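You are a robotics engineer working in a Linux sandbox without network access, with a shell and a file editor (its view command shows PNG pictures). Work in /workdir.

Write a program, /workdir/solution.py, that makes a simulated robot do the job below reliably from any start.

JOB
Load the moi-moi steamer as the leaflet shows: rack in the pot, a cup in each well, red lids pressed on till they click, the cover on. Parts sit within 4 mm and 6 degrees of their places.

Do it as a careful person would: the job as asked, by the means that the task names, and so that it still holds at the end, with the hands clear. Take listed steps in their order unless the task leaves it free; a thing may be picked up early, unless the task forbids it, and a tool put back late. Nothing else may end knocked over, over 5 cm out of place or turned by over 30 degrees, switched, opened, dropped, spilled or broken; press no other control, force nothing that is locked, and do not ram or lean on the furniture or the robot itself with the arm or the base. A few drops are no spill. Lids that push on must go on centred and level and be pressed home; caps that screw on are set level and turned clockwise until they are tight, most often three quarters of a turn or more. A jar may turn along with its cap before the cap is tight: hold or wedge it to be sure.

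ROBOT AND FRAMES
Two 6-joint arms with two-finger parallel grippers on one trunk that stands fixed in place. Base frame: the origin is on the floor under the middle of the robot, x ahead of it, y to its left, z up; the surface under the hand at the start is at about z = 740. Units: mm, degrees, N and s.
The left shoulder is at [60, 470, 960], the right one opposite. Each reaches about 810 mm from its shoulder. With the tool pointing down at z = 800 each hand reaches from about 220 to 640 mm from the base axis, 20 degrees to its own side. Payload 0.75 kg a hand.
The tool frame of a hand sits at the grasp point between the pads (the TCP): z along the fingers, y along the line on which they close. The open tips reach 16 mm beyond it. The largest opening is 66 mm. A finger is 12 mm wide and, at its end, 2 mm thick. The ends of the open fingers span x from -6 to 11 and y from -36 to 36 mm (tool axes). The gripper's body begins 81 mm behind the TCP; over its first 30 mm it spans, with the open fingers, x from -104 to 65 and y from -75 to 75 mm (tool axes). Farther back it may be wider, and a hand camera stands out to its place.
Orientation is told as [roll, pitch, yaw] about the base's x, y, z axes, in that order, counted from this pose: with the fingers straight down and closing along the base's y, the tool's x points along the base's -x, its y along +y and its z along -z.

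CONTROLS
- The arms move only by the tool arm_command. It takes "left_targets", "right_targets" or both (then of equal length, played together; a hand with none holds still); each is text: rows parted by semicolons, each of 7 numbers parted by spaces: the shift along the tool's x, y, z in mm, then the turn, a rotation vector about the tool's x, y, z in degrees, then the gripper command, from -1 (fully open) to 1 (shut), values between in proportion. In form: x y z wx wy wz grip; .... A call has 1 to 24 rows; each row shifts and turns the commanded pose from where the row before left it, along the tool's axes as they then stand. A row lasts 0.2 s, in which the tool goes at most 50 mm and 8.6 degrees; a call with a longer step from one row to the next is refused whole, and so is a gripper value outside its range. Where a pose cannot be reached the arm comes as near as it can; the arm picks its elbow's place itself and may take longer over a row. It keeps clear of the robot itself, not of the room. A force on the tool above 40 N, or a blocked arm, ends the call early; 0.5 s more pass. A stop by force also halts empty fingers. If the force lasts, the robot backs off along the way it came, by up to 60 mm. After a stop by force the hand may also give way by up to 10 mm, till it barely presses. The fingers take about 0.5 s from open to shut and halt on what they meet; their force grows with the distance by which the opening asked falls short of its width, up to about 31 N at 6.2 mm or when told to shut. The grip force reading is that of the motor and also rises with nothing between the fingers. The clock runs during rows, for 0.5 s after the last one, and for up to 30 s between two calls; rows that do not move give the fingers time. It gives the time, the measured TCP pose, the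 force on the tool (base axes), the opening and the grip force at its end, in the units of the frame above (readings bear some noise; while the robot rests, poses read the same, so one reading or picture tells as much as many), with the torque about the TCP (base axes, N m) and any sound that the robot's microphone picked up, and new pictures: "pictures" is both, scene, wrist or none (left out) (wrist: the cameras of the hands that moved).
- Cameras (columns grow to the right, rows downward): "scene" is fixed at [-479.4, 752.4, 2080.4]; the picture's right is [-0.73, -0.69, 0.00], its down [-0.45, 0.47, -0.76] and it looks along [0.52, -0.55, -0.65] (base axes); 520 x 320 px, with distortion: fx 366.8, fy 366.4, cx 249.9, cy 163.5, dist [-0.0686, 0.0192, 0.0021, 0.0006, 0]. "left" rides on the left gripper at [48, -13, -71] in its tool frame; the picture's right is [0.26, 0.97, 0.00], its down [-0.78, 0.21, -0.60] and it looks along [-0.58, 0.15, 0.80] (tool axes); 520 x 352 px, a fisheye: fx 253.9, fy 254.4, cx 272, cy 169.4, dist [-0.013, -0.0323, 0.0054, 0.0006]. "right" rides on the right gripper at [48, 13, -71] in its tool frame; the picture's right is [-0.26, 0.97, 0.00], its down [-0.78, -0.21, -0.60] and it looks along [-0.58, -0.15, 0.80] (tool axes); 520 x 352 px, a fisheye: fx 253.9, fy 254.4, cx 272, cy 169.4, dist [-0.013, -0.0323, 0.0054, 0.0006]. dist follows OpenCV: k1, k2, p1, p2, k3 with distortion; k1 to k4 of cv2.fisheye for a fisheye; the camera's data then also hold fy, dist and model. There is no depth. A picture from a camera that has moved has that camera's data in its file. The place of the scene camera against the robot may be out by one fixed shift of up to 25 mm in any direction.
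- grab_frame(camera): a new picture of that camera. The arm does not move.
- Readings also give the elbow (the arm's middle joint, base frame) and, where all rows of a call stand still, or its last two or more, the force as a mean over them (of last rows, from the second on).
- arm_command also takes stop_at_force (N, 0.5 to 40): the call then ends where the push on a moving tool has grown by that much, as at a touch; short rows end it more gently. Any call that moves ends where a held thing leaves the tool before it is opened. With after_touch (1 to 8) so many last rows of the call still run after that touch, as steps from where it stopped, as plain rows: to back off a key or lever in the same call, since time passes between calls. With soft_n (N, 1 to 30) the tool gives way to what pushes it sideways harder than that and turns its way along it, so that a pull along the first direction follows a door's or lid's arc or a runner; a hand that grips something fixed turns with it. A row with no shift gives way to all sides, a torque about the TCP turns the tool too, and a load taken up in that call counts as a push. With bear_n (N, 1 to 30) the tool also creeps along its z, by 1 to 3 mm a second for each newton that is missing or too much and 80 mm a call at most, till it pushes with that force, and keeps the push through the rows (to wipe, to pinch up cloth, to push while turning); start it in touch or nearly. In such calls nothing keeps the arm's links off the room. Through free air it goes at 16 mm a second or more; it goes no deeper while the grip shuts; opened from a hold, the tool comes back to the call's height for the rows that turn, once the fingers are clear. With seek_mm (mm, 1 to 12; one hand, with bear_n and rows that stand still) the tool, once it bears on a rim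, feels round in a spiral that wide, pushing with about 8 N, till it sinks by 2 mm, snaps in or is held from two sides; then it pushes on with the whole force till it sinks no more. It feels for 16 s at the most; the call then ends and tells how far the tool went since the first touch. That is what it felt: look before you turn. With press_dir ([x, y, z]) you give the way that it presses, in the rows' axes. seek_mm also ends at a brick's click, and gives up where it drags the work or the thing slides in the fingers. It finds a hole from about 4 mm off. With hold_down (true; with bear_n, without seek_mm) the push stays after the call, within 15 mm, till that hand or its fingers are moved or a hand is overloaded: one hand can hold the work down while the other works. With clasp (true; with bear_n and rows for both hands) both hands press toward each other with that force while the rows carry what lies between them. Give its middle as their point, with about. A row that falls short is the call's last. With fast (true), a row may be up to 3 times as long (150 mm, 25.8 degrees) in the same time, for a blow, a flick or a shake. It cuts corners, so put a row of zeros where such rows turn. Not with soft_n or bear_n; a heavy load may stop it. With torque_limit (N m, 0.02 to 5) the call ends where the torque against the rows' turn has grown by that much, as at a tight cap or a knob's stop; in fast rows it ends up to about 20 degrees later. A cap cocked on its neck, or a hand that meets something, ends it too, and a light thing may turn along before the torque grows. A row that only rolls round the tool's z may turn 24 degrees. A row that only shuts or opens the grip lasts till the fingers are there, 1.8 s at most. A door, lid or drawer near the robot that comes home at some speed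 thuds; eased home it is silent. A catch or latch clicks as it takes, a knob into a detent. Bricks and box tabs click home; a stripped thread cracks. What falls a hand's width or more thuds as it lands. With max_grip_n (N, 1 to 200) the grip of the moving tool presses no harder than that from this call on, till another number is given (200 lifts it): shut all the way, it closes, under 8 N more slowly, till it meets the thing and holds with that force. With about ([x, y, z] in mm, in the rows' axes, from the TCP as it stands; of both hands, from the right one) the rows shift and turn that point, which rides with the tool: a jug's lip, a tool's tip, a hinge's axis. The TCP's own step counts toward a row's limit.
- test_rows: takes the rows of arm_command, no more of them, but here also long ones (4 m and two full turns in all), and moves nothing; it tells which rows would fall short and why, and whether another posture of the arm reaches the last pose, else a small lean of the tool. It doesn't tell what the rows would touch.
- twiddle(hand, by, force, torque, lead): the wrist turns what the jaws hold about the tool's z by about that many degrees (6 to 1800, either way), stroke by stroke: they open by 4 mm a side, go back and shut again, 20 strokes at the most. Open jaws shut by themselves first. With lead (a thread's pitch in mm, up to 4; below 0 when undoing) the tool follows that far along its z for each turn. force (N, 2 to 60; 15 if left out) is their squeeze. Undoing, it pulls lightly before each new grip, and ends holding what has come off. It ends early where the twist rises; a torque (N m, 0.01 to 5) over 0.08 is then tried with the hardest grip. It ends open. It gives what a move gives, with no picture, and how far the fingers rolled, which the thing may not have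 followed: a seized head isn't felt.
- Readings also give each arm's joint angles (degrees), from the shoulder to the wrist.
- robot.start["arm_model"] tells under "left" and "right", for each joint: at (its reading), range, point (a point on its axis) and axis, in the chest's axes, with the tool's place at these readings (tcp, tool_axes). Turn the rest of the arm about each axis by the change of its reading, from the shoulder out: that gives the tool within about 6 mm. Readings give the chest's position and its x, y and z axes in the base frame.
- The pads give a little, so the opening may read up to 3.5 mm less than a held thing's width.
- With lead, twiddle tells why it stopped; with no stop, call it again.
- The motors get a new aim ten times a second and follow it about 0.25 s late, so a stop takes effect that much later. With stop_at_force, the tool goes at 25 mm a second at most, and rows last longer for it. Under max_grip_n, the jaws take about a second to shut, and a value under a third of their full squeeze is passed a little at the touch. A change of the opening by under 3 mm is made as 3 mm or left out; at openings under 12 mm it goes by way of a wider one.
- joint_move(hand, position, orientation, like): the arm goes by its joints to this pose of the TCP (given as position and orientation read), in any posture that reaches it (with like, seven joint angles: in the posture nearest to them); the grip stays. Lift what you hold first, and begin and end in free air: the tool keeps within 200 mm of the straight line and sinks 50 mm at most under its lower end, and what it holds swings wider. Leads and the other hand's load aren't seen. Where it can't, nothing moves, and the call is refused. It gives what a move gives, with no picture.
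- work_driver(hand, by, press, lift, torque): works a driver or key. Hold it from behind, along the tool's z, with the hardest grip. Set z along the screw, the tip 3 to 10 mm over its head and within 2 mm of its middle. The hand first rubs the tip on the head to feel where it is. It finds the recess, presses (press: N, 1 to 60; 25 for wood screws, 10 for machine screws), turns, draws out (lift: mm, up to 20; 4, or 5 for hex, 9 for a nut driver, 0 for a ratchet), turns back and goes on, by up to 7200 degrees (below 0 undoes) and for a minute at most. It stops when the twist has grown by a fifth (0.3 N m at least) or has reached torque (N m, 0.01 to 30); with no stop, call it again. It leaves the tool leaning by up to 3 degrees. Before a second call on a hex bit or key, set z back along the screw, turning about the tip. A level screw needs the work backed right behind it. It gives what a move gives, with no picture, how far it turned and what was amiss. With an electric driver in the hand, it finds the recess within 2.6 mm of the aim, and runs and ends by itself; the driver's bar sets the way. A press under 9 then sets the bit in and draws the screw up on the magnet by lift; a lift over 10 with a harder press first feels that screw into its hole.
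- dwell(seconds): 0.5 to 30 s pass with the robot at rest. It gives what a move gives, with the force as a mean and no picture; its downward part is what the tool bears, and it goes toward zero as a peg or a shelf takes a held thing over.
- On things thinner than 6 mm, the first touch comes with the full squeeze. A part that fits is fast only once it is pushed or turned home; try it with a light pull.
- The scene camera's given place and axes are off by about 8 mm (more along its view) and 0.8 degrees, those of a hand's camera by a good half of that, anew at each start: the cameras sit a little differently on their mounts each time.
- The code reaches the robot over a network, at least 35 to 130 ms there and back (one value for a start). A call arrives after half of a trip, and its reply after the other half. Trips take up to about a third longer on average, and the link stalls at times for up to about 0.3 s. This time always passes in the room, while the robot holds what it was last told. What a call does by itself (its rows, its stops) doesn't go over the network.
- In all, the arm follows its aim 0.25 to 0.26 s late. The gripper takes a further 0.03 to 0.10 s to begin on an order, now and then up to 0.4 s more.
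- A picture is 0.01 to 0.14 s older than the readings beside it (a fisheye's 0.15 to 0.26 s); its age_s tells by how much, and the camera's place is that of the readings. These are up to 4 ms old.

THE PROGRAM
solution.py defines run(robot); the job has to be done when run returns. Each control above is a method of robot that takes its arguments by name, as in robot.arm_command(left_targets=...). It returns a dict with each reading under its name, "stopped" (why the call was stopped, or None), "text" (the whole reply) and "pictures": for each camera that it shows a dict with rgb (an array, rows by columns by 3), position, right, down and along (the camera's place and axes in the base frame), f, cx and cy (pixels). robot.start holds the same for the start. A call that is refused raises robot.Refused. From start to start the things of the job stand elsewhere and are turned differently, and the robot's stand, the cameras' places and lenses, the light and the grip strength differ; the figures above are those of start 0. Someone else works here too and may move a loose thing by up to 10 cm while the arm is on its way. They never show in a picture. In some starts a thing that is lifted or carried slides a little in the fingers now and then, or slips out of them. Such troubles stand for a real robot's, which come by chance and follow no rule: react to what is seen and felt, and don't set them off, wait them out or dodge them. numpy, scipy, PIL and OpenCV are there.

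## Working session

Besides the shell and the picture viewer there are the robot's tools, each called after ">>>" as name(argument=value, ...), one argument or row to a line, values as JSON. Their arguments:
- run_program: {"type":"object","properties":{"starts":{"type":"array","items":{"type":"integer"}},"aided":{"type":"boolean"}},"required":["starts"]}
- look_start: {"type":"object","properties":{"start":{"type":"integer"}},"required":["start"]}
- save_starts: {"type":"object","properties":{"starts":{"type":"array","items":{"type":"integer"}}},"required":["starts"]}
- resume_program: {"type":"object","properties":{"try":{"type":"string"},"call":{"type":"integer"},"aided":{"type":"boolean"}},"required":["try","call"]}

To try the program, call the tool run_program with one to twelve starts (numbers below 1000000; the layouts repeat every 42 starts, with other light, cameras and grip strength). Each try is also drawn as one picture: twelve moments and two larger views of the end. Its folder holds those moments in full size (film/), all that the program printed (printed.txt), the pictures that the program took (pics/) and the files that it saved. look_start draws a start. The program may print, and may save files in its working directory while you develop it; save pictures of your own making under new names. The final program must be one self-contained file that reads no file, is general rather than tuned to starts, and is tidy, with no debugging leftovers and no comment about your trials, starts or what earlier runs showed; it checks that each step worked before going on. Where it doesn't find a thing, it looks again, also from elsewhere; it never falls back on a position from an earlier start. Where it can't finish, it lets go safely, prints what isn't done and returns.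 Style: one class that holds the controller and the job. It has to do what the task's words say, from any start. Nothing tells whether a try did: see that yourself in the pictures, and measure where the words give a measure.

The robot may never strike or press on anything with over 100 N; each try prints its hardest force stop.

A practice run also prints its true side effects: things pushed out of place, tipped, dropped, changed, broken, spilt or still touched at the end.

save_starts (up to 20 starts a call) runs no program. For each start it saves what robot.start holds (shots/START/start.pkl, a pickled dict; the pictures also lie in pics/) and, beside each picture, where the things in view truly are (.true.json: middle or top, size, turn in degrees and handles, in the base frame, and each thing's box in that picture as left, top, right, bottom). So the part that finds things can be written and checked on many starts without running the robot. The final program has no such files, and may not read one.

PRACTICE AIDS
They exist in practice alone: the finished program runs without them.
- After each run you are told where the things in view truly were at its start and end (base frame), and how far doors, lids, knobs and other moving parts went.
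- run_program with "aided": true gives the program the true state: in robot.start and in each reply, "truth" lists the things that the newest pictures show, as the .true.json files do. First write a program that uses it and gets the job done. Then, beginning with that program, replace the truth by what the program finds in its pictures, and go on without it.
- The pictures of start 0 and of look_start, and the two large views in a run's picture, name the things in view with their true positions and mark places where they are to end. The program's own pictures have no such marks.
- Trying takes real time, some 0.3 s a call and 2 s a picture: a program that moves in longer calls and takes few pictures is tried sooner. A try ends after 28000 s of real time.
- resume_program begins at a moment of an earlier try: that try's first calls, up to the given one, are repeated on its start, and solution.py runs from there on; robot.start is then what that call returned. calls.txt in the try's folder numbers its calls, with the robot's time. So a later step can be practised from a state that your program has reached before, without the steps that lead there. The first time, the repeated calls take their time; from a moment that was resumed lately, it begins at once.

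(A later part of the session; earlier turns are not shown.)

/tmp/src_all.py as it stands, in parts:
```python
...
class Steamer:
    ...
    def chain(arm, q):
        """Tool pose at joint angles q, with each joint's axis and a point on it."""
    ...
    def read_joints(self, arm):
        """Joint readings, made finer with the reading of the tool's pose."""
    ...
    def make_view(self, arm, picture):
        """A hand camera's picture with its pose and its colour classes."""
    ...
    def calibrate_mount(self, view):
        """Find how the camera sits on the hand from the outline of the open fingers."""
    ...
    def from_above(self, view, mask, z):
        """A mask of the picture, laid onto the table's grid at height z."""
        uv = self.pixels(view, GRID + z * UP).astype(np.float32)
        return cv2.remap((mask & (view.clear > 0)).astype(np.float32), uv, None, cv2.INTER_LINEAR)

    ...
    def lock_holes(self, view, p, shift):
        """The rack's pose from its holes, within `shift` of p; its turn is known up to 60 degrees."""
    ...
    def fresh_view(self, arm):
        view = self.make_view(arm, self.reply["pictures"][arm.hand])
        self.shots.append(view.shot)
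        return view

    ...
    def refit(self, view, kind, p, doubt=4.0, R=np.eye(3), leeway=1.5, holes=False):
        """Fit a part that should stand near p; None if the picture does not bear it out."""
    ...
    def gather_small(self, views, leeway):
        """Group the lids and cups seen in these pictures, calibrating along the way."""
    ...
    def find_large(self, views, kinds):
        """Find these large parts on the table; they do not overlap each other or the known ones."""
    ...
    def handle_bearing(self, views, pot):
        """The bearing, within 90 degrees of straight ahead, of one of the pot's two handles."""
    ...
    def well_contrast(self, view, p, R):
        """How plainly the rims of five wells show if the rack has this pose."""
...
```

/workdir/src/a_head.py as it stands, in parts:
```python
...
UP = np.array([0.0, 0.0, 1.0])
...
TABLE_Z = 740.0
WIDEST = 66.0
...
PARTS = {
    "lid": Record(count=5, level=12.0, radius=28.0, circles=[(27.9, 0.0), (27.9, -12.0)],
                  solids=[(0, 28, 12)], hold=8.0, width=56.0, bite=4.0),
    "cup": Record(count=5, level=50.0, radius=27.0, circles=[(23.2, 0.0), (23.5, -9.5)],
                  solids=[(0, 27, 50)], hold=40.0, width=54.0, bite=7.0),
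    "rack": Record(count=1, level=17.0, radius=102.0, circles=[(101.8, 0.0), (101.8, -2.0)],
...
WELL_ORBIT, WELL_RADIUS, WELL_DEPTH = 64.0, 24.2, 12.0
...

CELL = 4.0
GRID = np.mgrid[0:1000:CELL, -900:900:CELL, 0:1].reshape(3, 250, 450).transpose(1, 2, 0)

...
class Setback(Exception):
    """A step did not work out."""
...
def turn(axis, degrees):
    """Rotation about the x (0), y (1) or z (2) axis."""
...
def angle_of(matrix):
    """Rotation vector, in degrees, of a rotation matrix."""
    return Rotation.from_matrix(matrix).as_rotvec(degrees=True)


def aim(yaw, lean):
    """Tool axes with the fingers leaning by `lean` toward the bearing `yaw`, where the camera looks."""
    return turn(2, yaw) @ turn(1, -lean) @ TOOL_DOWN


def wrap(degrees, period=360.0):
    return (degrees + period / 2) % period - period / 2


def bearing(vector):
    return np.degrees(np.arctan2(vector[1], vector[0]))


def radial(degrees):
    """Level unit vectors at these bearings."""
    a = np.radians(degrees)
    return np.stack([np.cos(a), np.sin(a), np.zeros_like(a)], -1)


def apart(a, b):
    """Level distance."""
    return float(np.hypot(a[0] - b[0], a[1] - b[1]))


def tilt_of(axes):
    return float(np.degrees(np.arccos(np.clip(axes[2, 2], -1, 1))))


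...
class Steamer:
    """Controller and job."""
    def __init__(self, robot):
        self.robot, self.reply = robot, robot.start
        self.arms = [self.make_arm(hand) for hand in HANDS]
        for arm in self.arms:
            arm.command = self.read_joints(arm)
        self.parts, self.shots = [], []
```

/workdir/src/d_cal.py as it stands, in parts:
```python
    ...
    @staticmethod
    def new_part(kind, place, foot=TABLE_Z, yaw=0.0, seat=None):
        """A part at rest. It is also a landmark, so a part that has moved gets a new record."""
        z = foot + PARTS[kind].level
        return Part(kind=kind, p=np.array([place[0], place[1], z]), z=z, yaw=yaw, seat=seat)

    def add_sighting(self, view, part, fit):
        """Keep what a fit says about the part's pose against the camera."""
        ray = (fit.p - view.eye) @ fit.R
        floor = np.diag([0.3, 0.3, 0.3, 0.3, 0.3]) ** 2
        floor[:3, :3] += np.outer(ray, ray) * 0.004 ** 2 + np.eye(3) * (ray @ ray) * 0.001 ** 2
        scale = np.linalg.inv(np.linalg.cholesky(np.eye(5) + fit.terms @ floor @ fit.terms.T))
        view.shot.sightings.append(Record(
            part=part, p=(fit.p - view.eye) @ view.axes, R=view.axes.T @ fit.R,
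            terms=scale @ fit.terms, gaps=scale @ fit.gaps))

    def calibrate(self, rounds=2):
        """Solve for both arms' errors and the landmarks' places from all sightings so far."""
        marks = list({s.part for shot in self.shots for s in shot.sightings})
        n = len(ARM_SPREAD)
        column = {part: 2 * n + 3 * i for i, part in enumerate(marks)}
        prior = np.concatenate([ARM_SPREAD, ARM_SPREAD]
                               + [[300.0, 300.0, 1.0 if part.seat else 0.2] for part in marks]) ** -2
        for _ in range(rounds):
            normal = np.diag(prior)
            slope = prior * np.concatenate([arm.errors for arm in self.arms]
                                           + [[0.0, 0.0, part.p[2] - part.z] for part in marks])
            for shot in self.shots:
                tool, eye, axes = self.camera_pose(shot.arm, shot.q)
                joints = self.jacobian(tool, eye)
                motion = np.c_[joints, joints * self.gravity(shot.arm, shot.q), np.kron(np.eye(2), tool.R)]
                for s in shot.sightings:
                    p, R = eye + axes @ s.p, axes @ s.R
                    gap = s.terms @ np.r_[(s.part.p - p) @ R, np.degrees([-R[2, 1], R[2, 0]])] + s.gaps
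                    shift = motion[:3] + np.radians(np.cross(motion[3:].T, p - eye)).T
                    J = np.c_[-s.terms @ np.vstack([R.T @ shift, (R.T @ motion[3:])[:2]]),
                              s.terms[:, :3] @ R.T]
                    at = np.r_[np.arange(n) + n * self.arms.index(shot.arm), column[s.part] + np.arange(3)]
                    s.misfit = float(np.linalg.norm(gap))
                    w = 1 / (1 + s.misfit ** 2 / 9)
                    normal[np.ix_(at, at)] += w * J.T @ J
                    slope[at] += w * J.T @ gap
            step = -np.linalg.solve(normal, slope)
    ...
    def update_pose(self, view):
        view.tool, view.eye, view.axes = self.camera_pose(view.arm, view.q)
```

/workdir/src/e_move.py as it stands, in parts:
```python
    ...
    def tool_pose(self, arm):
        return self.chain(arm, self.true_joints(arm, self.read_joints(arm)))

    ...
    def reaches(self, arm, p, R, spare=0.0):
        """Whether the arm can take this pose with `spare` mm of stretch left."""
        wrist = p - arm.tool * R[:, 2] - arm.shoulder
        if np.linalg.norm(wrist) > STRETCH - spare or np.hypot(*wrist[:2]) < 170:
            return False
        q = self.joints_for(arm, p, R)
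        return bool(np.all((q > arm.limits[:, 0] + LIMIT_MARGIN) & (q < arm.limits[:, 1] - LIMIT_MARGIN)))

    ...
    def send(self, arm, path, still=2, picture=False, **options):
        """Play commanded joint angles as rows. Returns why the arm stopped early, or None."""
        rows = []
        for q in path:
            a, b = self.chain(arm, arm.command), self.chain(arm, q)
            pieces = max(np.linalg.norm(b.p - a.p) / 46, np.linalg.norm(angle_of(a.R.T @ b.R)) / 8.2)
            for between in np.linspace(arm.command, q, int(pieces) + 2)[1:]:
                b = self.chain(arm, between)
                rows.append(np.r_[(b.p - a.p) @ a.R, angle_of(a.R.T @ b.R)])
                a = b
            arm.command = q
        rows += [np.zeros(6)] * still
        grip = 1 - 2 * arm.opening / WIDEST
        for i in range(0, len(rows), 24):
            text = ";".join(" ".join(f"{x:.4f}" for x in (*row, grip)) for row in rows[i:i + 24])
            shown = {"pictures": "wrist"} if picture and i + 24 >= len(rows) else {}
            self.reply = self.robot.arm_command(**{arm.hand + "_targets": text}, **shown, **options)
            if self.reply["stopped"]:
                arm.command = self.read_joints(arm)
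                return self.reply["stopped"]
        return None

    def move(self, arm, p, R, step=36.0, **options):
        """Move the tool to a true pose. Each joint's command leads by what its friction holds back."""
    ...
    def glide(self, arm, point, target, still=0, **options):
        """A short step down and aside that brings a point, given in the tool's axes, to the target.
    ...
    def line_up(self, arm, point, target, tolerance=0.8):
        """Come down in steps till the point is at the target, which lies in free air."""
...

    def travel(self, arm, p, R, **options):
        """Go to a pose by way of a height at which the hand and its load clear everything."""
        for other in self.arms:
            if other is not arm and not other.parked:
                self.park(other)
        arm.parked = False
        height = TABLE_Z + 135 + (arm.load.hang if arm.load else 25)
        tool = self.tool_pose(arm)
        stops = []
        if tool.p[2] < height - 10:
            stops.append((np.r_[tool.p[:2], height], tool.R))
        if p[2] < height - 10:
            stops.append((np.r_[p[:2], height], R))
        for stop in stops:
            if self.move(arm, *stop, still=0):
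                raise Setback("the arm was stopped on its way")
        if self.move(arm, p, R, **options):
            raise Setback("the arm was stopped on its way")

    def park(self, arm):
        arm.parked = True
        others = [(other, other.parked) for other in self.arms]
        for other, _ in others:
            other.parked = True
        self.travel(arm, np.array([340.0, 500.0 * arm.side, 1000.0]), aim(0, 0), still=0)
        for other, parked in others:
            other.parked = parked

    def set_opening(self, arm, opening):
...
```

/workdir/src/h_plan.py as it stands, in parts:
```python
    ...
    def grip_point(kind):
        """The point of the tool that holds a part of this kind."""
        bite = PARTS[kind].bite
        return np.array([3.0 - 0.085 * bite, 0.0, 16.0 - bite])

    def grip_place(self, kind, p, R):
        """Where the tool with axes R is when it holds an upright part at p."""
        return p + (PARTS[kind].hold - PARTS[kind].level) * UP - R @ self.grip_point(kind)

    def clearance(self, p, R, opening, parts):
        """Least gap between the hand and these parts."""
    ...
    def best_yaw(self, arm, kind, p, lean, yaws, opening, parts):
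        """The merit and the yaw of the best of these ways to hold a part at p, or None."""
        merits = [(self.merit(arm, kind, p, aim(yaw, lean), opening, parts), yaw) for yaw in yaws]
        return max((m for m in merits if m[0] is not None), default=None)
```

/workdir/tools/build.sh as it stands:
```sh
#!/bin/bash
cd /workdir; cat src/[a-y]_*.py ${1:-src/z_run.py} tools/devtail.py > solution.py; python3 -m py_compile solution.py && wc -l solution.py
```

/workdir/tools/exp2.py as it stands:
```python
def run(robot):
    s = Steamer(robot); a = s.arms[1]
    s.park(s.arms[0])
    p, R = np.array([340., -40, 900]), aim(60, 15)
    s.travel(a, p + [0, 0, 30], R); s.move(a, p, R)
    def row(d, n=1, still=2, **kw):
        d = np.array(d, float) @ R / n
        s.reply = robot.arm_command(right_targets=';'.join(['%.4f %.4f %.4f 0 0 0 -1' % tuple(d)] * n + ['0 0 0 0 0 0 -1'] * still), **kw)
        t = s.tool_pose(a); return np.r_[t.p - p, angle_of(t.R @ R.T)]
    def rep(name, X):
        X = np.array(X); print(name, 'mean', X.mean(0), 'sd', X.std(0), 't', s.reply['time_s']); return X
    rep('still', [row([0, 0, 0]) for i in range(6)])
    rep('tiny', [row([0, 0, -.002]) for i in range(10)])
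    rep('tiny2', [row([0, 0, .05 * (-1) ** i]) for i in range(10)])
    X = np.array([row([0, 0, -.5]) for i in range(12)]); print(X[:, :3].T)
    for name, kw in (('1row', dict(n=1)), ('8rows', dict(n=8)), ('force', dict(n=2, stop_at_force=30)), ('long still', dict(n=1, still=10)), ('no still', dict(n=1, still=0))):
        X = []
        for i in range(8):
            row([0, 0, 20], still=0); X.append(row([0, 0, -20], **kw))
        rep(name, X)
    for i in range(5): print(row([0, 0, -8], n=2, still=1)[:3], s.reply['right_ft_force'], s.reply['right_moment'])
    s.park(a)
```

```bash
cd /workdir && python3 - <<'EOF'
s=open('src/d_cal.py').read()
s=s.replace('''        view.shot.sightings.append(Record(
            part=part, p=(fit.p - view.eye) @ view.axes, R=view.axes.T @ fit.R,
            terms=scale @ fit.terms, gaps=scale @ fit.gaps))
''','''        view.shot.sightings.append(Record(
            part=part, p=(fit.p - view.eye) @ view.axes, R=view.axes.T @ fit.R,
            terms=scale @ fit.terms, gaps=scale @ fit.gaps))

    @staticmethod
    def mismatch(sighting, eye, axes):
        """The sighted pose, and how far the upright landmark is from it, in standard errors."""
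        p, R = eye + axes @ sighting.p, axes @ sighting.R
        off = np.r_[(sighting.part.p - p) @ R, np.degrees([-R[2, 1], R[2, 0]])]
        return p, R, sighting.terms @ off + sighting.gaps
''')
s=s.replace('''                    p, R = eye + axes @ s.p, axes @ s.R
                    gap = s.terms @ np.r_[(s.part.p - p) @ R, np.degrees([-R[2, 1], R[2, 0]])] + s.gaps
''','''                    p, R, gap = self.mismatch(s, eye, axes)
''')
s+='''
    def as_seen(self, view, point):
        """A point of the map, shifted as the landmarks round it are in this picture."""
        rows, gaps = [np.diag([1 / 2.0] * 3 + [1 / 0.3] * 3)], [np.zeros(6)]
        for s in view.shot.sightings:
            p, R, gap = self.mismatch(s, view.eye, view.axes)
            shift = np.c_[np.eye(3), np.radians(np.cross(np.eye(3), p - point)).T]
            weight = 1 / np.sqrt(1 + gap @ gap / 25) / (1 + np.linalg.norm(p - point) / 150)
            rows.append(weight * s.terms @ np.vstack([R.T @ shift, np.c_[np.zeros((2, 3)), R.T[:2]]]))
            gaps.append(weight * gap)
        return point - np.linalg.lstsq(np.vstack(rows), np.concatenate(gaps), rcond=None)[0][:3]
'''
open('src/d_cal.py','w').write(s)

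s=open('src/e_move.py').read()
old=s[s.index("    def travel(self"):]
new='''    def travel(self, arm, p, R, **options):
        """Go to a pose, once the other arm is out of the way."""
        for other in self.arms:
            if other is not arm:
                self.park(other)
        arm.parked = False
        self.go_over(arm, p, R, **options)

    def park(self, arm):
        if not arm.parked:
            self.go_over(arm, np.array([340.0, 500.0 * arm.side, 1000.0]), aim(0, 0), still=0)
            arm.parked = True

    def go_over(self, arm, p, R, **options):
        """Go to a pose by way of a height at which the hand and its load clear everything."""
        height = TABLE_Z + 160 + (PARTS[arm.load.kind].hold - 10 if arm.load else 0)
        tool = self.tool_pose(arm)
        for place, axes in ((tool.p, tool.R), (p, R)):
            if place[2] < height - 10 and self.move(arm, np.r_[place[:2], height], axes, still=0):
                raise Setback("the arm was stopped on its way")
        if self.move(arm, p, R, **options):
            raise Setback("the arm was stopped on its way")

    def set_opening(self, arm, opening, **options):
        arm.opening = opening
        self.send(arm, [], still=3, **options)
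        return self.reply[arm.hand + "_grip_width"]
'''
s=s.replace(old,new)
open('src/e_move.py','w').write(s)

s=open('src/a_head.py').read()
s=s.replace('''CELL = 4.0
''','''STATION = np.array([325.0, 0.0, TABLE_Z])   # both hands reach all wells of a pot that stands here
POT_FLOOR = 2.0

# Poses (x, y, z, yaw, lean) from which the left hand surveys the table; the right one mirrors them.
SURVEY = [(270, 380, 1060, 0, -8), (450, 400, 1040, 0, -5), (590, 430, 1000, 0, 10), (450, 420, 1000, -80, 0),
          (430, 130, 1030, -20, -8), (420, 200, 980, 100, 0), (290, 130, 1050, -20, -10)]

CELL = 4.0
''')
s=s.replace('''def tilt_of(axes):''','''def off_line(points, a, b):
    """Level distance of points from the line between a and b."""
    way, rest = (b - a)[:2], (points - a)[..., :2]
    along = np.clip(rest @ way / (way @ way + 1e-9), 0, 1)
    return np.linalg.norm(rest - along[..., None] * way, axis=-1)


def tilt_of(axes):''')
s=s.replace("        self.parts, self.shots = [], []\n","        self.parts, self.shots = [], []\n        self.table = np.zeros(GRID.shape[:2], bool)\n")
open('src/a_head.py','w').write(s)
EOF
cat > src/i_look.py <<'EOF'

    # ------------------------------------------------------------------ taking stock

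    def all_of(self, kind):
        return [part for part in self.parts if part.kind == kind]

    def the(self, kind):
        for part in self.all_of(kind):
            return part
        raise Setback(f"the {kind} was not found")

    def look_from(self, arm, p, R):
        self.travel(arm, p, R, picture=True)
        return self.fresh_view(arm)

    def survey(self, first):
        """Look the table over with both hands and find what stands on it."""
        views = []
        for arm in self.arms:
            own = [self.look_from(arm, np.array([x, y * arm.side, z], float), aim(yaw * arm.side, lean))
                   for x, y, z, yaw, lean in SURVEY]
            if first:
                self.gather_small(own, 15.0)
            views += own
        self.parts = self.gather_small(views, 3.0)
        self.parts += self.find_large(views, ["pot", "rack", "cover"])
        self.table = sum(self.from_above(view, view.colour["table"], TABLE_Z) for view in views) > 0.9
        self.table &= GRID[..., 0] > 140
        for part in self.parts:
            self.table |= off_line(GRID, part.p, part.p) < PARTS[part.kind].radius + 12

    def sight(self, view, part, doubt=4.0):
        """Fit a known part in a picture, or None."""
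        if any(other.seat is part and other.kind in ("lid", "cover") for other in self.parts):
            return None
        if part.kind == "rack" and part.yaw is not None:
            return self.refit(view, "rack", part.p, doubt, turn(2, part.yaw), holes=True)
        return self.refit(view, part.kind, part.p, doubt)

    def look(self, arm):
        """Take in the newest picture and calibrate on the known parts that it shows."""
        view = self.fresh_view(arm)
        for part in self.parts:
            fit = self.sight(view, part)
            if fit:
                self.add_sighting(view, part, fit)
        self.calibrate(1)
        self.update_pose(view)
        return view

    def rack_turn(self, view, p):
        """The rack's fit near p, with its x axis toward one of the wells."""
        fit = self.lock_holes(view, p, 6)
        if not fit or fit.share < 0.12:
            raise Setback("the rack is not where it was")
        fit.R = max((fit.R @ turn(2, yaw) for yaw in range(0, 360, 60)),
                    key=lambda R: self.well_contrast(view, fit.p, R))
        return fit

    def views_of(self, place):
        """Both hands' pictures of a place, from above."""
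        views = []
        for arm in self.arms:
            yaw = bearing(place - arm.shoulder)
            self.travel(arm, np.r_[(place - 70 * radial(yaw))[:2], TABLE_Z + 240], aim(yaw, -8), picture=True)
            views.append(self.look(arm))
        return views

    def find_pot(self, near):
        """Find the pot anew."""
        self.parts = [part for part in self.parts if part.kind != "pot"]
        views = self.views_of(near)
        self.parts += self.find_large(views, ["pot"])
        pot = self.the("pot")
        for view in views:
            self.update_pose(view)
        pot.yaw = self.handle_bearing(views, pot)
        print("pot", pot.p, pot.yaw)
EOF
cat >> src/h_plan.py <<'EOF'

    def plan(self, part, goal, leans, yaws=ALL_YAWS, arms=None):
        """The best way to take a part to the place `goal`, setting it down at one of `yaws`, or None."""
        others = [other for other in self.parts if other is not part]
        plans = []
        for arm in arms or self.arms:
            for lean in leans:
                put = self.best_yaw(arm, part.kind, goal, lean, yaws, PARTS[part.kind].width + 8, others)
                take = put and self.best_yaw(arm, part.kind, part.p, lean, ALL_YAWS, WIDEST, others)
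                if take:
                    plans.append(Record(arm=arm, lean=lean, take=take[1], put=put[1],
                                        merit=take[0] + put[0] - abs(lean - 15) / 2))
        return max(plans, key=lambda plan: plan.merit, default=None)

    def free_spots(self, kind, near, way, but=None):
        """Places near `near` where a part can stand and be taken again, clear of the pot's way."""
        room = CELL * ndimage.distance_transform_edt(self.table) + 25
        for other in self.parts:
            if other is not but:
                room = np.minimum(room, off_line(GRID, other.p, other.p) - PARTS[other.kind].radius)
        for a, b in zip(way, way[1:]):
            room = np.minimum(room, off_line(GRID, a, b) - PARTS["pot"].radius - 10)
        room -= PARTS[kind].radius
        stretch = np.min([off_line(GRID, arm.shoulder, arm.shoulder) for arm in self.arms], 0)
        cost = off_line(GRID, near, near) + 3 * np.maximum(np.abs(stretch - 420) - 110, 0) - 4 * np.minimum(room, 60)
        cost[room < (35 if kind in ("lid", "cup") else 15)] = np.inf
        for _ in range(12):
            cell = np.unravel_index(cost.argmin(), cost.shape)
            if np.isinf(cost[cell]):
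                return
            yield GRID[cell] + (TABLE_Z + PARTS[kind].level) * UP
            cost[off_line(GRID, GRID[cell], GRID[cell]) < 40] = np.inf

    def in_the_way(self, way):
        """The parts on the table that the pot would come too near on this way."""
        return [part for part in self.parts if part.kind != "pot" and not part.seat
                and min(off_line(part.p, a, b) for a, b in zip(way, way[1:]))
                < PARTS["pot"].radius + PARTS[part.kind].radius + (25 if part.kind in ("lid", "cup") else 14)]

    def pot_way(self):
        """Corners of the way to the station that has least in it."""
        start = self.the("pot").p
        aside = np.cross(UP, radial(bearing(STATION - start)))
        ways = [[start, STATION]] + [[start, (start + STATION) / 2 + d * aside, STATION] for d in (30, -30, 60, -60)]
        return min(ways, key=lambda way: len(way) + sum(PARTS[part.kind].radius / 25 for part in self.in_the_way(way)))
EOF
python3 - <<'EOF'
s=open('/workdir/src/a_head.py').read()
s=s.replace("POT_FLOOR = 2.0\n","POT_FLOOR = 2.0\nALL_YAWS = np.arange(-180.0, 180.0, 10.0)\n")
open('/workdir/src/a_head.py','w').write(s)
s=open('/workdir/src/d_cal.py').read()
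s=s.replace("yaw=0.0, seat=None","yaw=None, seat=None")
open('/workdir/src/d_cal.py','w').write(s)
EOF
cat > src/j_hand.py <<'EOF'

    # ------------------------------------------------------------------ handling

    def aim_at(self, arm, part, doubt):
        """The fit of the part that the hand is about to take."""
        view = self.look(arm)
        fit = self.rack_turn(view, part.p) if part.kind == "rack" else self.sight(view, part, doubt)
        if not fit:
            raise Setback(f"a {part.kind} is not where it was")
        print("  aim", fit.p - part.p, round(fit.share, 2), round(tilt_of(fit.R), 1), len(view.shot.sightings))
        return fit

    def pick(self, arm, part, R):
        """Take a part with the tool's axes at R and lift it."""
        kind, shape = part.kind, PARTS[part.kind]
        self.travel(arm, self.grip_place(kind, part.p, R) + 75 * UP, R, picture=True)
        fit = self.aim_at(arm, part, 6.0)
        if self.move(arm, self.grip_place(kind, fit.p, R) + 30 * UP, R, picture=True):
            raise Setback("the hand met something")
        fit = self.aim_at(arm, part, 4.0)
        self.line_up(arm, self.grip_point(kind), fit.p + (shape.hold - shape.level) * UP, 1.3)
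        tool = self.tool_pose(arm)
        width = self.set_opening(arm, 0.0)
        print("  grip", tool.p + tool.R @ self.grip_point(kind) - fit.p - (shape.hold - shape.level) * UP, width, self.reply[arm.hand + "_gripper_force"])
        self.parts.remove(part)
        if abs(width - shape.width) > 6:
            raise Setback(f"the fingers missed a {kind}")
        arm.load = Record(kind=kind, p=(fit.p - tool.p) @ tool.R * [1, 0, 1],
                          R=tool.R.T @ turn(2, bearing(fit.R[:, 0])))
        self.move(arm, tool.p + 30 * UP, tool.R, step=12.0, picture=True)
        self.check_load(self.look(arm))

    def check_load(self, view):
        """Find how the load sits in the fingers."""
        load, tool = view.arm.load, view.tool
        if abs(view.width - PARTS[load.kind].width) > 8:
            view.arm.load = None
            raise Setback(f"a {load.kind} slipped from the fingers")
        p, R = tool.p + tool.R @ load.p, tool.R @ load.R
        fit = self.refit(view, load.kind, p, 2.5, R, leeway=3.0, holes=load.kind == "rack")
        if fit:
            print("  load", (fit.p - p) @ tool.R, angle_of(fit.R @ R.T), round(fit.share, 2), round(fit.agree, 2), fit.doubt[:5], view.width)
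            load.p, load.R = (fit.p - tool.p) @ tool.R, tool.R.T @ fit.R
        else:
            print("  load not fitted", view.width)
        return fit

    @staticmethod
    def upright(arm, yaw):
        """Tool axes that hold the load upright, with the camera looking toward `yaw`."""
        axes = arm.load.R.T
        return turn(2, yaw + 90 - bearing(axes[:, 1])) @ axes

    def hover(self, arm, p, yaw):
        """Bring the load to p, near by, and look."""
        R = self.upright(arm, yaw)
        if self.move(arm, p - R @ arm.load.p, R, step=20.0, picture=True):
            raise Setback("the load met something")
        view = self.look(arm)
        self.check_load(view)
        return view

    def carry(self, arm, p, yaw):
        """Carry the load over everything to p, and look."""
        R = self.upright(arm, yaw)
        self.travel(arm, p - R @ arm.load.p, R, picture=True)
        view = self.look(arm)
        self.check_load(view)
        return view

    def load_place(self, arm):
        tool = self.tool_pose(arm)
        return tool.p + tool.R @ arm.load.p

    def lower(self, arm, goal, entry):
        """Line the load up `entry` above its place and set it down. Returns how far short it stayed."""
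        self.line_up(arm, arm.load.p, goal + entry * UP)
        print("  lined", self.load_place(arm) - goal)
        for _ in range(int(entry / 7) + 3):
            before = self.load_place(arm)
            depth = max(before[2] - goal[2] - 7, -3.0)
            stopped = self.glide(arm, arm.load.p, goal + depth * UP)
            after = self.load_place(arm)
            print("   down", after - goal, self.reply[arm.hand + "_ft_force"])
            if stopped or before[2] - after[2] < 1.0 or after[2] < goal[2] - 2:
                break
        return self.load_place(arm)[2] - goal[2]

    def let_go(self, arm):
        """Open, rise, and return the picture from there."""
        self.set_opening(arm, WIDEST)
        arm.load = None
        tool = self.tool_pose(arm)
        self.move(arm, tool.p + 60 * UP, tool.R, step=15.0, picture=True)
        return self.look(arm)

    def note(self, view, kind, p, seat=None, yaw=None):
        """Put a part that was just set down at p on the map."""
        part = self.new_part(kind, p, p[2] - PARTS[kind].level, yaw, seat)
        fit = self.sight(view, part)
        if not fit:
            raise Setback(f"a {kind} does not stand where it was set down")
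        print("  noted", fit.p - self.as_seen(view, p), round(fit.share, 2), round(tilt_of(fit.R), 1))
        self.parts.append(part)
        self.add_sighting(view, part, fit)
        self.calibrate(1)
        return part

    def set_down(self, arm, spot, yaw):
        kind = arm.load.kind
        view = self.carry(arm, spot + 35 * UP, yaw)
        self.lower(arm, self.as_seen(view, spot), 10.0)
        p = np.r_[self.load_place(arm)[:2], spot[2]]
        return self.note(self.let_go(arm), kind, p)

    def set_aside(self, part, way):
        """Move a part to a free spot within easy reach."""
        for spot in self.free_spots(part.kind, part.p, way, but=part):
            plan = self.plan(part, spot, LEANS)
            if plan:
                print("aside", part.kind, part.p, spot, plan.arm.hand, plan.lean, plan.take, plan.put)
                self.pick(plan.arm, part, aim(plan.take, plan.lean))
                return self.set_down(plan.arm, spot, plan.put)
        raise Setback(f"a {part.kind} cannot be moved to a free spot")

    def drag_pot(self, goal):
        """Hook the shut fingers inside the pot's wall and draw it toward the goal."""
        pot = self.the("pot")
        way = radial(bearing(goal - pot.p))
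        first, tip = pot.p + 75 * way - 22 * UP, np.array([3.0, 0.0, 16.0])
        last = np.r_[goal[:2], first[2]] + 75 * way
        hooks = []
        for arm in self.arms:
            for lean in (0, 8, 15, 22, 30, 38):
                for yaw in ALL_YAWS:
                    R = aim(yaw, lean)
                    gap = self.clearance(first - R @ tip, R, 0.0, [pot])
                    ends = (first + 25 * UP, last + gap * way)
                    if gap > 8 and all(self.reaches(arm, end - R @ tip, R, 6.0) for end in ends):
                        cost = abs(wrap(yaw - bearing(-way))) / 5 + lean + apart(arm.shoulder, first) / 20
                        hooks.append((cost, arm, R, gap))
        if not hooks:
            raise Setback("the pot is out of reach")
        _, arm, R, gap = min(hooks, key=lambda hook: hook[0])
        print("drag", arm.hand, pot.p, goal, gap, 180 - tilt_of(R), bearing(R[:, 1]) - 90)
        self.travel(arm, first + 70 * UP - R @ tip, R, picture=True)
        shift = self.aim_at(arm, pot, 6.0).p - pot.p
        self.set_opening(arm, 0.0)
        self.parts.remove(pot)
        steps = int(apart(first, last) / 30) + 2
        for place in np.linspace(first + shift, last + (gap + 3) * way, steps):
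            if self.move(arm, place - R @ tip, R, step=12.0, still=0):
                break
            tool = self.tool_pose(arm)
            print("   ", tool.p + tool.R @ tip - place, self.reply[arm.hand + "_ft_force"])
        tool = self.tool_pose(arm)
        self.move(arm, tool.p - 12 * way + 50 * UP, R, step=15.0, still=0)
        self.set_opening(arm, WIDEST)
        self.find_pot(goal)
EOF
python3 - <<'EOF'
s=open('/workdir/src/a_head.py').read()
s=s.replace("ALL_YAWS = np","LEANS = (0, 8, 15, 22, 28, 33, 38, 43)\nALL_YAWS = np")
open('/workdir/src/a_head.py','w').write(s)
EOF
cat > src/k_job.py <<'EOF'

    # ------------------------------------------------------------------ the job

    def bring_pot(self):
        for _ in range(5):
            if apart(self.the("pot").p, STATION) < 20:
                return
            way = self.pot_way()
            for part in self.in_the_way(way):
                self.set_aside(part, way)
            self.drag_pot(way[1])
        raise Setback("the pot does not come nearer")

    def fetch(self, kind, goal, yaws):
        """Take a loose part of this kind in a grip that suits the goal. Returns the plan."""
        loose = [part for part in self.all_of(kind) if not part.seat]
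        if not loose:
            raise Setback(f"a {kind} was not found")
        part = min(loose, key=lambda part: apart(part.p, goal))
        plan = self.plan(part, goal, (15, 22), yaws)
        if not plan:
            part = self.set_aside(part, [STATION, STATION])
            plan = self.plan(part, goal, (15, 22), yaws)
        if not plan:
            raise Setback(f"a {kind} cannot be brought to its place")
        print("fetch", kind, part.p, goal, plan.arm.hand, plan.lean, plan.take, plan.put)
        self.pick(plan.arm, part, aim(plan.take, plan.lean))
        return plan

    def load_rack(self):
        pot = self.the("pot")
        rise = (POT_FLOOR + PARTS["rack"].level - PARTS["pot"].level) * UP
        plan = self.fetch("rack", pot.p + rise, ALL_YAWS)
        arm = plan.arm
        held = bearing(self.upright(arm, 0.0) @ arm.load.R[:, 0])
        yaws = pot.yaw + 90 - held + 72 * np.arange(5)
        best = self.best_yaw(arm, "rack", pot.p + rise, plan.lean, yaws, 30.0, self.parts)
        if not best:
            raise Setback("the rack cannot be turned to suit the pot")
        view = self.carry(arm, pot.p + 50 * UP, best[1])
        print("  pot seen", self.as_seen(view, pot.p) - pot.p, [s.part.kind for s in view.shot.sightings])
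        goal = self.as_seen(view, pot.p + rise)
        self.lower(arm, goal, 108.0)
        self.note(self.let_go(arm), "rack", pot.p + rise, pot, best[1] + held)

    def load_cup(self, toward):
        rack = self.the("rack")
        offset = WELL_ORBIT * radial(toward) + PARTS["cup"].level * UP
        plan = self.fetch("cup", rack.p + offset, toward + np.arange(-12.0, 13.0, 4.0))
        self.carry(plan.arm, rack.p + offset + 95 * UP, plan.put)
        view = self.hover(plan.arm, rack.p + offset + 45 * UP, plan.put)
        print("  well seen", self.as_seen(view, rack.p + offset) - rack.p - offset, [s.part.kind for s in view.shot.sightings])
        self.lower(plan.arm, self.as_seen(view, rack.p + offset), WELL_DEPTH + 6)
        self.note(self.let_go(plan.arm), "cup", rack.p + offset, rack)

    def load_lid(self, cup):
        toward = bearing(cup.p - self.the("rack").p)
        plan = self.fetch("lid", cup.p + 2 * UP, toward + np.arange(-12.0, 13.0, 4.0))
        arm = plan.arm
        self.carry(arm, cup.p + 85 * UP, plan.put)
        view = self.hover(arm, cup.p + 45 * UP, plan.put)
        print("  cup seen", self.as_seen(view, cup.p) - cup.p, [s.part.kind for s in view.shot.sightings])
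        goal = self.as_seen(view, cup.p + 2 * UP)
        self.lower(arm, goal, 16.0)
        for force in (8, 15, 22, 30):
            down = -UP @ self.chain(arm, arm.command).R
            self.send(arm, [], still=8, bear_n=force, press_dir=down.tolist())
            print("   press", force, self.load_place(arm) - goal, self.reply[arm.hand + "_ft_force"], self.reply["text"][:200].replace("\n", " "))
            if "click" in self.reply["text"]:
                break
        arm.command = self.read_joints(arm)
        self.note(self.let_go(arm), "lid", cup.p + 2 * UP, cup)

    def load_cover(self):
        pot = self.the("pot")
        plan = self.fetch("cover", pot.p + 2 * UP, ALL_YAWS)
        view = self.carry(plan.arm, pot.p + 50 * UP, plan.put)
        self.lower(plan.arm, self.as_seen(view, pot.p + 2 * UP), 16.0)
        self.note(self.let_go(plan.arm), "cover", pot.p + 2 * UP, pot)

    def work(self):
        for arm in self.arms:
            print(self.calibrate_mount(self.make_view(arm, self.robot.start["pictures"][arm.hand])))
        self.survey(True)
        print([(p.kind, p.p[:2].round()) for p in self.parts])
        self.bring_pot()
        self.load_rack()
        for k in range(5):
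            self.load_cup(self.the("rack").yaw + 72 * k)
        for cup in self.all_of("cup"):
            self.load_lid(cup)
        self.load_cover()
        for arm in self.arms:
            self.park(arm)
EOF
cat > src/z_run.py <<'EOF'


def run(robot):
    try:
        Steamer(robot).work()
    except Setback as trouble:
        print("SETBACK", trouble)
EOF
tools/build.sh
```

```text
1273 solution.py
```

>>> run_program(
  starts=[14],
  aided=true,
)

```text
start 14: the program ran to its end; ended at 208 s after 118 calls; force stops 0; side effects: none; picture: runs/015_start14/film.png
truly, at the start (base frame, mm): steamer pot middle [554.0, 51.0, 790.0], turned 1.0 degrees; steamer rack middle [581.0, 303.0, 782.0], turned -98.0 degrees; moi-moi cup middle [413.0, 240.0, 765.0], turned -156.0 degrees; moi-moi cup middle [227.0, 217.0, 765.0], turned 93.0 degrees; moi-moi cup middle [296.0, 311.0, 765.0], turned -40.0 degrees; moi-moi cup middle [425.0, 476.0, 765.0], turned 10.0 degrees; moi-moi cup middle [649.0, 497.0, 765.0], turned -165.0 degrees; steamer cover middle [588.0, -227.0, 760.0], turned -92.0 degrees; red cup lid middle [309.0, 192.0, 746.0], turned 15.0 degrees; red cup lid middle [536.0, -400.0, 746.0], turned 177.0 degrees; red cup lid middle [383.0, -398.0, 746.0], turned -150.0 degrees; red cup lid middle [370.0, -198.0, 746.0], turned -81.0 degrees; red cup lid middle [329.0, -305.0, 746.0], turned 140.0 degrees
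truly, at the end (base frame, mm): steamer pot middle [339.0, -1.0, 790.0], turned 2.0 degrees; steamer rack middle [341.0, -6.0, 787.0], turned -142.0 degrees; moi-moi cup middle [382.0, -57.0, 785.0], turned -177.0 degrees; moi-moi cup middle [227.0, 217.0, 765.0], turned 93.0 degrees; moi-moi cup middle [296.0, 311.0, 765.0], turned -40.0 degrees; moi-moi cup middle [425.0, 476.0, 765.0], turned 10.0 degrees; moi-moi cup middle [649.0, 497.0, 765.0], turned -165.0 degrees; steamer cover middle [588.0, -227.0, 760.0], turned -92.0 degrees; red cup lid middle [309.0, 192.0, 746.0], turned 15.0 degrees; red cup lid middle [536.0, -400.0, 746.0], turned 177.0 degrees; red cup lid middle [383.0, -398.0, 746.0], turned -150.0 degrees; red cup lid middle [370.0, -198.0, 746.0], turned -81.0 degrees; red cup lid middle [329.0, -305.0, 746.0], turned 140.0 degrees
61 12.32] [6.8, 0.3, 9.4]
pot [364.29   6.75 840.02] 4.5
drag right [364.29   6.75 840.02] [325.   0. 740.] 18.0 0.0 10.0
  aim [0.07 0.38 0.74] 0.51 0.1 7
    [-0.1  -0.29 -0.05] [0.4, 0.7, 1.7]
    [ 7.45 -2.56  0.92] [8.1, 11.1, -2.4]
    [ 9.77 -2.03  2.79] [8.3, 9.3, -1.2]
pot [334.77  -1.83 840.04] 2.5
fetch rack [575.6  302.55 756.75] [334.77  -1.83 759.04] left 15 -20.0 -60.0
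  aim [ 0.74  0.05 -1.05] 0.51 0.1 2
  aim [ 0.61 -0.15 -1.15] 0.47 0.2 2
  grip [ 0.56 -0.3   1.28] 19.4 28.9
  load [-1.14  0.53 -0.71] [ 0.08 -0.27  0.03] 0.42 0.98 [0.09 0.07 0.13 0.14 0.2 ] 19.4
  load [-0.01 -0.05 -0.04] [ 0.03 -0.   -0.  ] 0.42 0.98 [0.09 0.07 0.13 0.14 0.2 ] 19.4
  pot seen [-0.22 -0.09 -0.06] ['lid', 'cover']
  lined [ -0.46  -0.29 101.97]
   down [ 0.59 -2.78 98.95] [-2.4, 2.6, -1.7]
   down [ 0.9  -2.93 93.35] [-0.3, -2.0, -0.1]
   down [ 0.75  0.67 84.88] [1.4, -3.4, -0.4]
   down [ 1.13  0.04 79.72] [1.9, -0.7, 0.8]
   down [-1.14 -0.11 73.66] [0.5, -0.3, 1.3]
   down [-0.97 -0.72 65.44] [-2.0, 2.0, -0.5]
   down [ 0.16 -0.58 59.1 ] [0.4, -0.7, 1.6]
   down [ 0.26 -0.41 51.46] [-0.4, -1.7, 0.0]
   down [ 0.14  0.27 45.21] [-0.4, -0.9, 1.6]
   down [ 0.66  0.06 37.81] [0.4, -1.3, 0.7]
   down [-0.04 -0.25 30.05] [0.4, -0.9, -0.6]
   down [-0.61  0.24 23.31] [0.9, -1.4, 0.0]
   down [-1.35  1.06 14.21] [-1.4, 2.6, -0.8]
   down [-1.    1.07  6.58] [-3.1, 5.0, 0.1]
   down [0.44 1.06 2.63] [-2.3, 6.1, 2.2]
   down [ 1.73 -1.59  1.17] [-2.9, 7.3, 6.3]
   down [ 3.45 -5.06  0.97] [0.3, 2.0, 8.4]
  noted [ 0.65 -3.44  1.15] 0.54 0.1
fetch cup [407.74 239.11 790.14] [375.73 -55.98 809.15] left 22 -30.0 308.5
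  aim [-0.38  0.11  0.53] 0.94 0.2 2
  aim [-0.93 -0.29  0.52] 0.98 0.3 1
  grip [ 0.02  0.02 -0.4 ] 52.8 29.3
  load [-0.24 -0.06 -0.29] [ 0.33 -0.29  0.  ] 0.93 1.0 [0.5  0.24 0.39 0.2  0.26] 52.8
  load [-0.29  0.24  0.39] [-0.32  0.03 -0.01] 0.88 1.0 [0.57 0.25 0.46 0.21 0.3 ] 52.8
  load [ 0.21 -0.15 -0.35] [0.08 0.08 0.  ] 0.91 1.0 [0.49 0.23 0.39 0.19 0.27] 52.8
  well seen [ 0.05 -0.12  0.18] ['lid', 'cover', 'rack']
  lined [-0.74  0.75 16.87]
   down [-0.53 -0.21 10.59] [-0.1, 0.8, 1.5]
   down [ 0.07 -0.84  3.52] [0.4, 1.0, 1.2]
   down [ 0.37 -0.92  1.06] [0.8, -0.6, 3.9]
   down [ 0.83 -2.18  0.97] [-1.1, 0.7, 7.3]
  noted [ 0.67 -0.75  0.93] 0.94 0.2
fetch cup [222.11 215.1  790.07] [395.93  16.35 809.87] left 15 -60.0 380.5
  aim [-0.03  0.31  0.46] 0.95 0.2 5
  aim [-0.26  0.44  0.25] 0.89 0.0 3
SETBACK the hand could not be lined up
```

```bash
cd /workdir && head -50 runs/015_start14/printed.txt; ls runs/015_start14/pics | wc -l; ls runs/015_start14/pics | grep png | tr '\n' ' '
```

```text
True
True
[('lid', array([304., 191.])), ('cup', array([644., 497.])), ('cup', array([420., 475.])), ('cup', array([291., 310.])), ('cup', array([223., 215.])), ('cup', array([408., 239.])), ('lid', array([ 367., -199.])), ('lid', array([ 533., -400.])), ('lid', array([ 381., -399.])), ('lid', array([ 326., -306.])), ('cup', array([763., 204.])), ('cover', array([ 584., -228.])), ('rack', array([576., 303.])), ('pot', array([550.,  50.]))]
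drag left [550.29  50.31 840.02] [325.   0. 740.] 10.045067142335228 7.999999999999972 -10.0
  aim [ 0.31 -0.06  0.01] 0.29 0.2 4
    [ 4.3  -0.09  2.02] [1.0, -2.1, 2.2]
    [11.34  5.77  2.26] [13.5, -13.0, -2.1]
    [15.69  9.42  4.82] [12.8, -10.2, -1.1]
    [19.06  8.22  7.2 ] [10.7, -9.2, 0.5]
    [22.24  7.34  9.12] [11.9, -8.8, 0.3]
    [21.41  6.3  11.  ] [9.4, -8.2, 1.9]
    [22.83  5.87 12.89] [9.1, -8.1, 3.1]
    [33.29  8.6  13.1 ] [8.6, 0.9, 8.7]
    [31.78  6.61 12.32] [6.8, 0.3, 9.4]
pot [364.29   6.75 840.02] 4.5
drag right [364.29   6.75 840.02] [325.   0. 740.] 18.0 0.0 10.0
  aim [0.07 0.38 0.74] 0.51 0.1 7
    [-0.1  -0.29 -0.05] [0.4, 0.7, 1.7]
    [ 7.45 -2.56  0.92] [8.1, 11.1, -2.4]
    [ 9.77 -2.03  2.79] [8.3, 9.3, -1.2]
pot [334.77  -1.83 840.04] 2.5
fetch rack [575.6  302.55 756.75] [334.77  -1.83 759.04] left 15 -20.0 -60.0
  aim [ 0.74  0.05 -1.05] 0.51 0.1 2
  aim [ 0.61 -0.15 -1.15] 0.47 0.2 2
  grip [ 0.56 -0.3   1.28] 19.4 28.9
  load [-1.14  0.53 -0.71] [ 0.08 -0.27  0.03] 0.42 0.98 [0.09 0.07 0.13 0.14 0.2 ] 19.4
  load [-0.01 -0.05 -0.04] [ 0.03 -0.   -0.  ] 0.42 0.98 [0.09 0.07 0.13 0.14 0.2 ] 19.4
  pot seen [-0.22 -0.09 -0.06] ['lid', 'cover']
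  lined [ -0.46  -0.29 101.97]
   down [ 0.59 -2.78 98.95] [-2.4, 2.6, -1.7]
   down [ 0.9  -2.93 93.35] [-0.3, -2.0, -0.1]
   down [ 0.75  0.67 84.88] [1.4, -3.4, -0.4]
   down [ 1.13  0.04 79.72] [1.9, -0.7, 0.8]
   down [-1.14 -0.11 73.66] [0.5, -0.3, 1.3]
   down [-0.97 -0.72 65.44] [-2.0, 2.0, -0.5]
   down [ 0.16 -0.58 59.1 ] [0.4, -0.7, 1.6]
   down [ 0.26 -0.41 51.46] [-0.4, -1.7, 0.0]
   down [ 0.14  0.27 45.21] [-0.4, -0.9, 1.6]
   down [ 0.66  0.06 37.81] [0.4, -1.3, 0.7]
   down [-0.04 -0.25 30.05] [0.4, -0.9, -0.6]
   down [-0.61  0.24 23.31] [0.9, -1.4, 0.0]
   down [-1.35  1.06 14.21] [-1.4, 2.6, -0.8]
   down [-1.    1.07  6.58] [-3.1, 5.0, 0.1]
   down [0.44 1.06 2.63] [-2.3, 6.1, 2.2]
   down [ 1.73 -1.59  1.17] [-2.9, 7.3, 6.3]
   down [ 3.45 -5.06  0.97] [0.3, 2.0, 8.4]
  noted [ 0.65 -3.44  1.15] 0.54 0.1
fetch cup [407.74 239.11 790.14] [375.73 -55.98 809.15] left 22 -30.0 308.5
  aim [-0.38  0.11  0.53] 0.94 0.2 2
  aim [-0.93 -0.29  0.52] 0.98 0.3 1
72
000_left.png 000_right.png 000_scene.png 002_left.png 004_left.png 005_left.png 006_left.png 008_left.png 009_left.png 011_left.png 014_right.png 015_right.png 016_right.png 018_right.png 019_right.png 021_right.png 022_right.png 025_left.png 043_left.png 046_right.png 047_right.png 059_left.png 062_right.png 065_left.png 067_left.png 074_left.png 076_left.png 105_left.png 109_left.png 110_left.png 115_left.png 119_left.png 120_left.png 131_left.png 135_left.png 136_left.png 
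```

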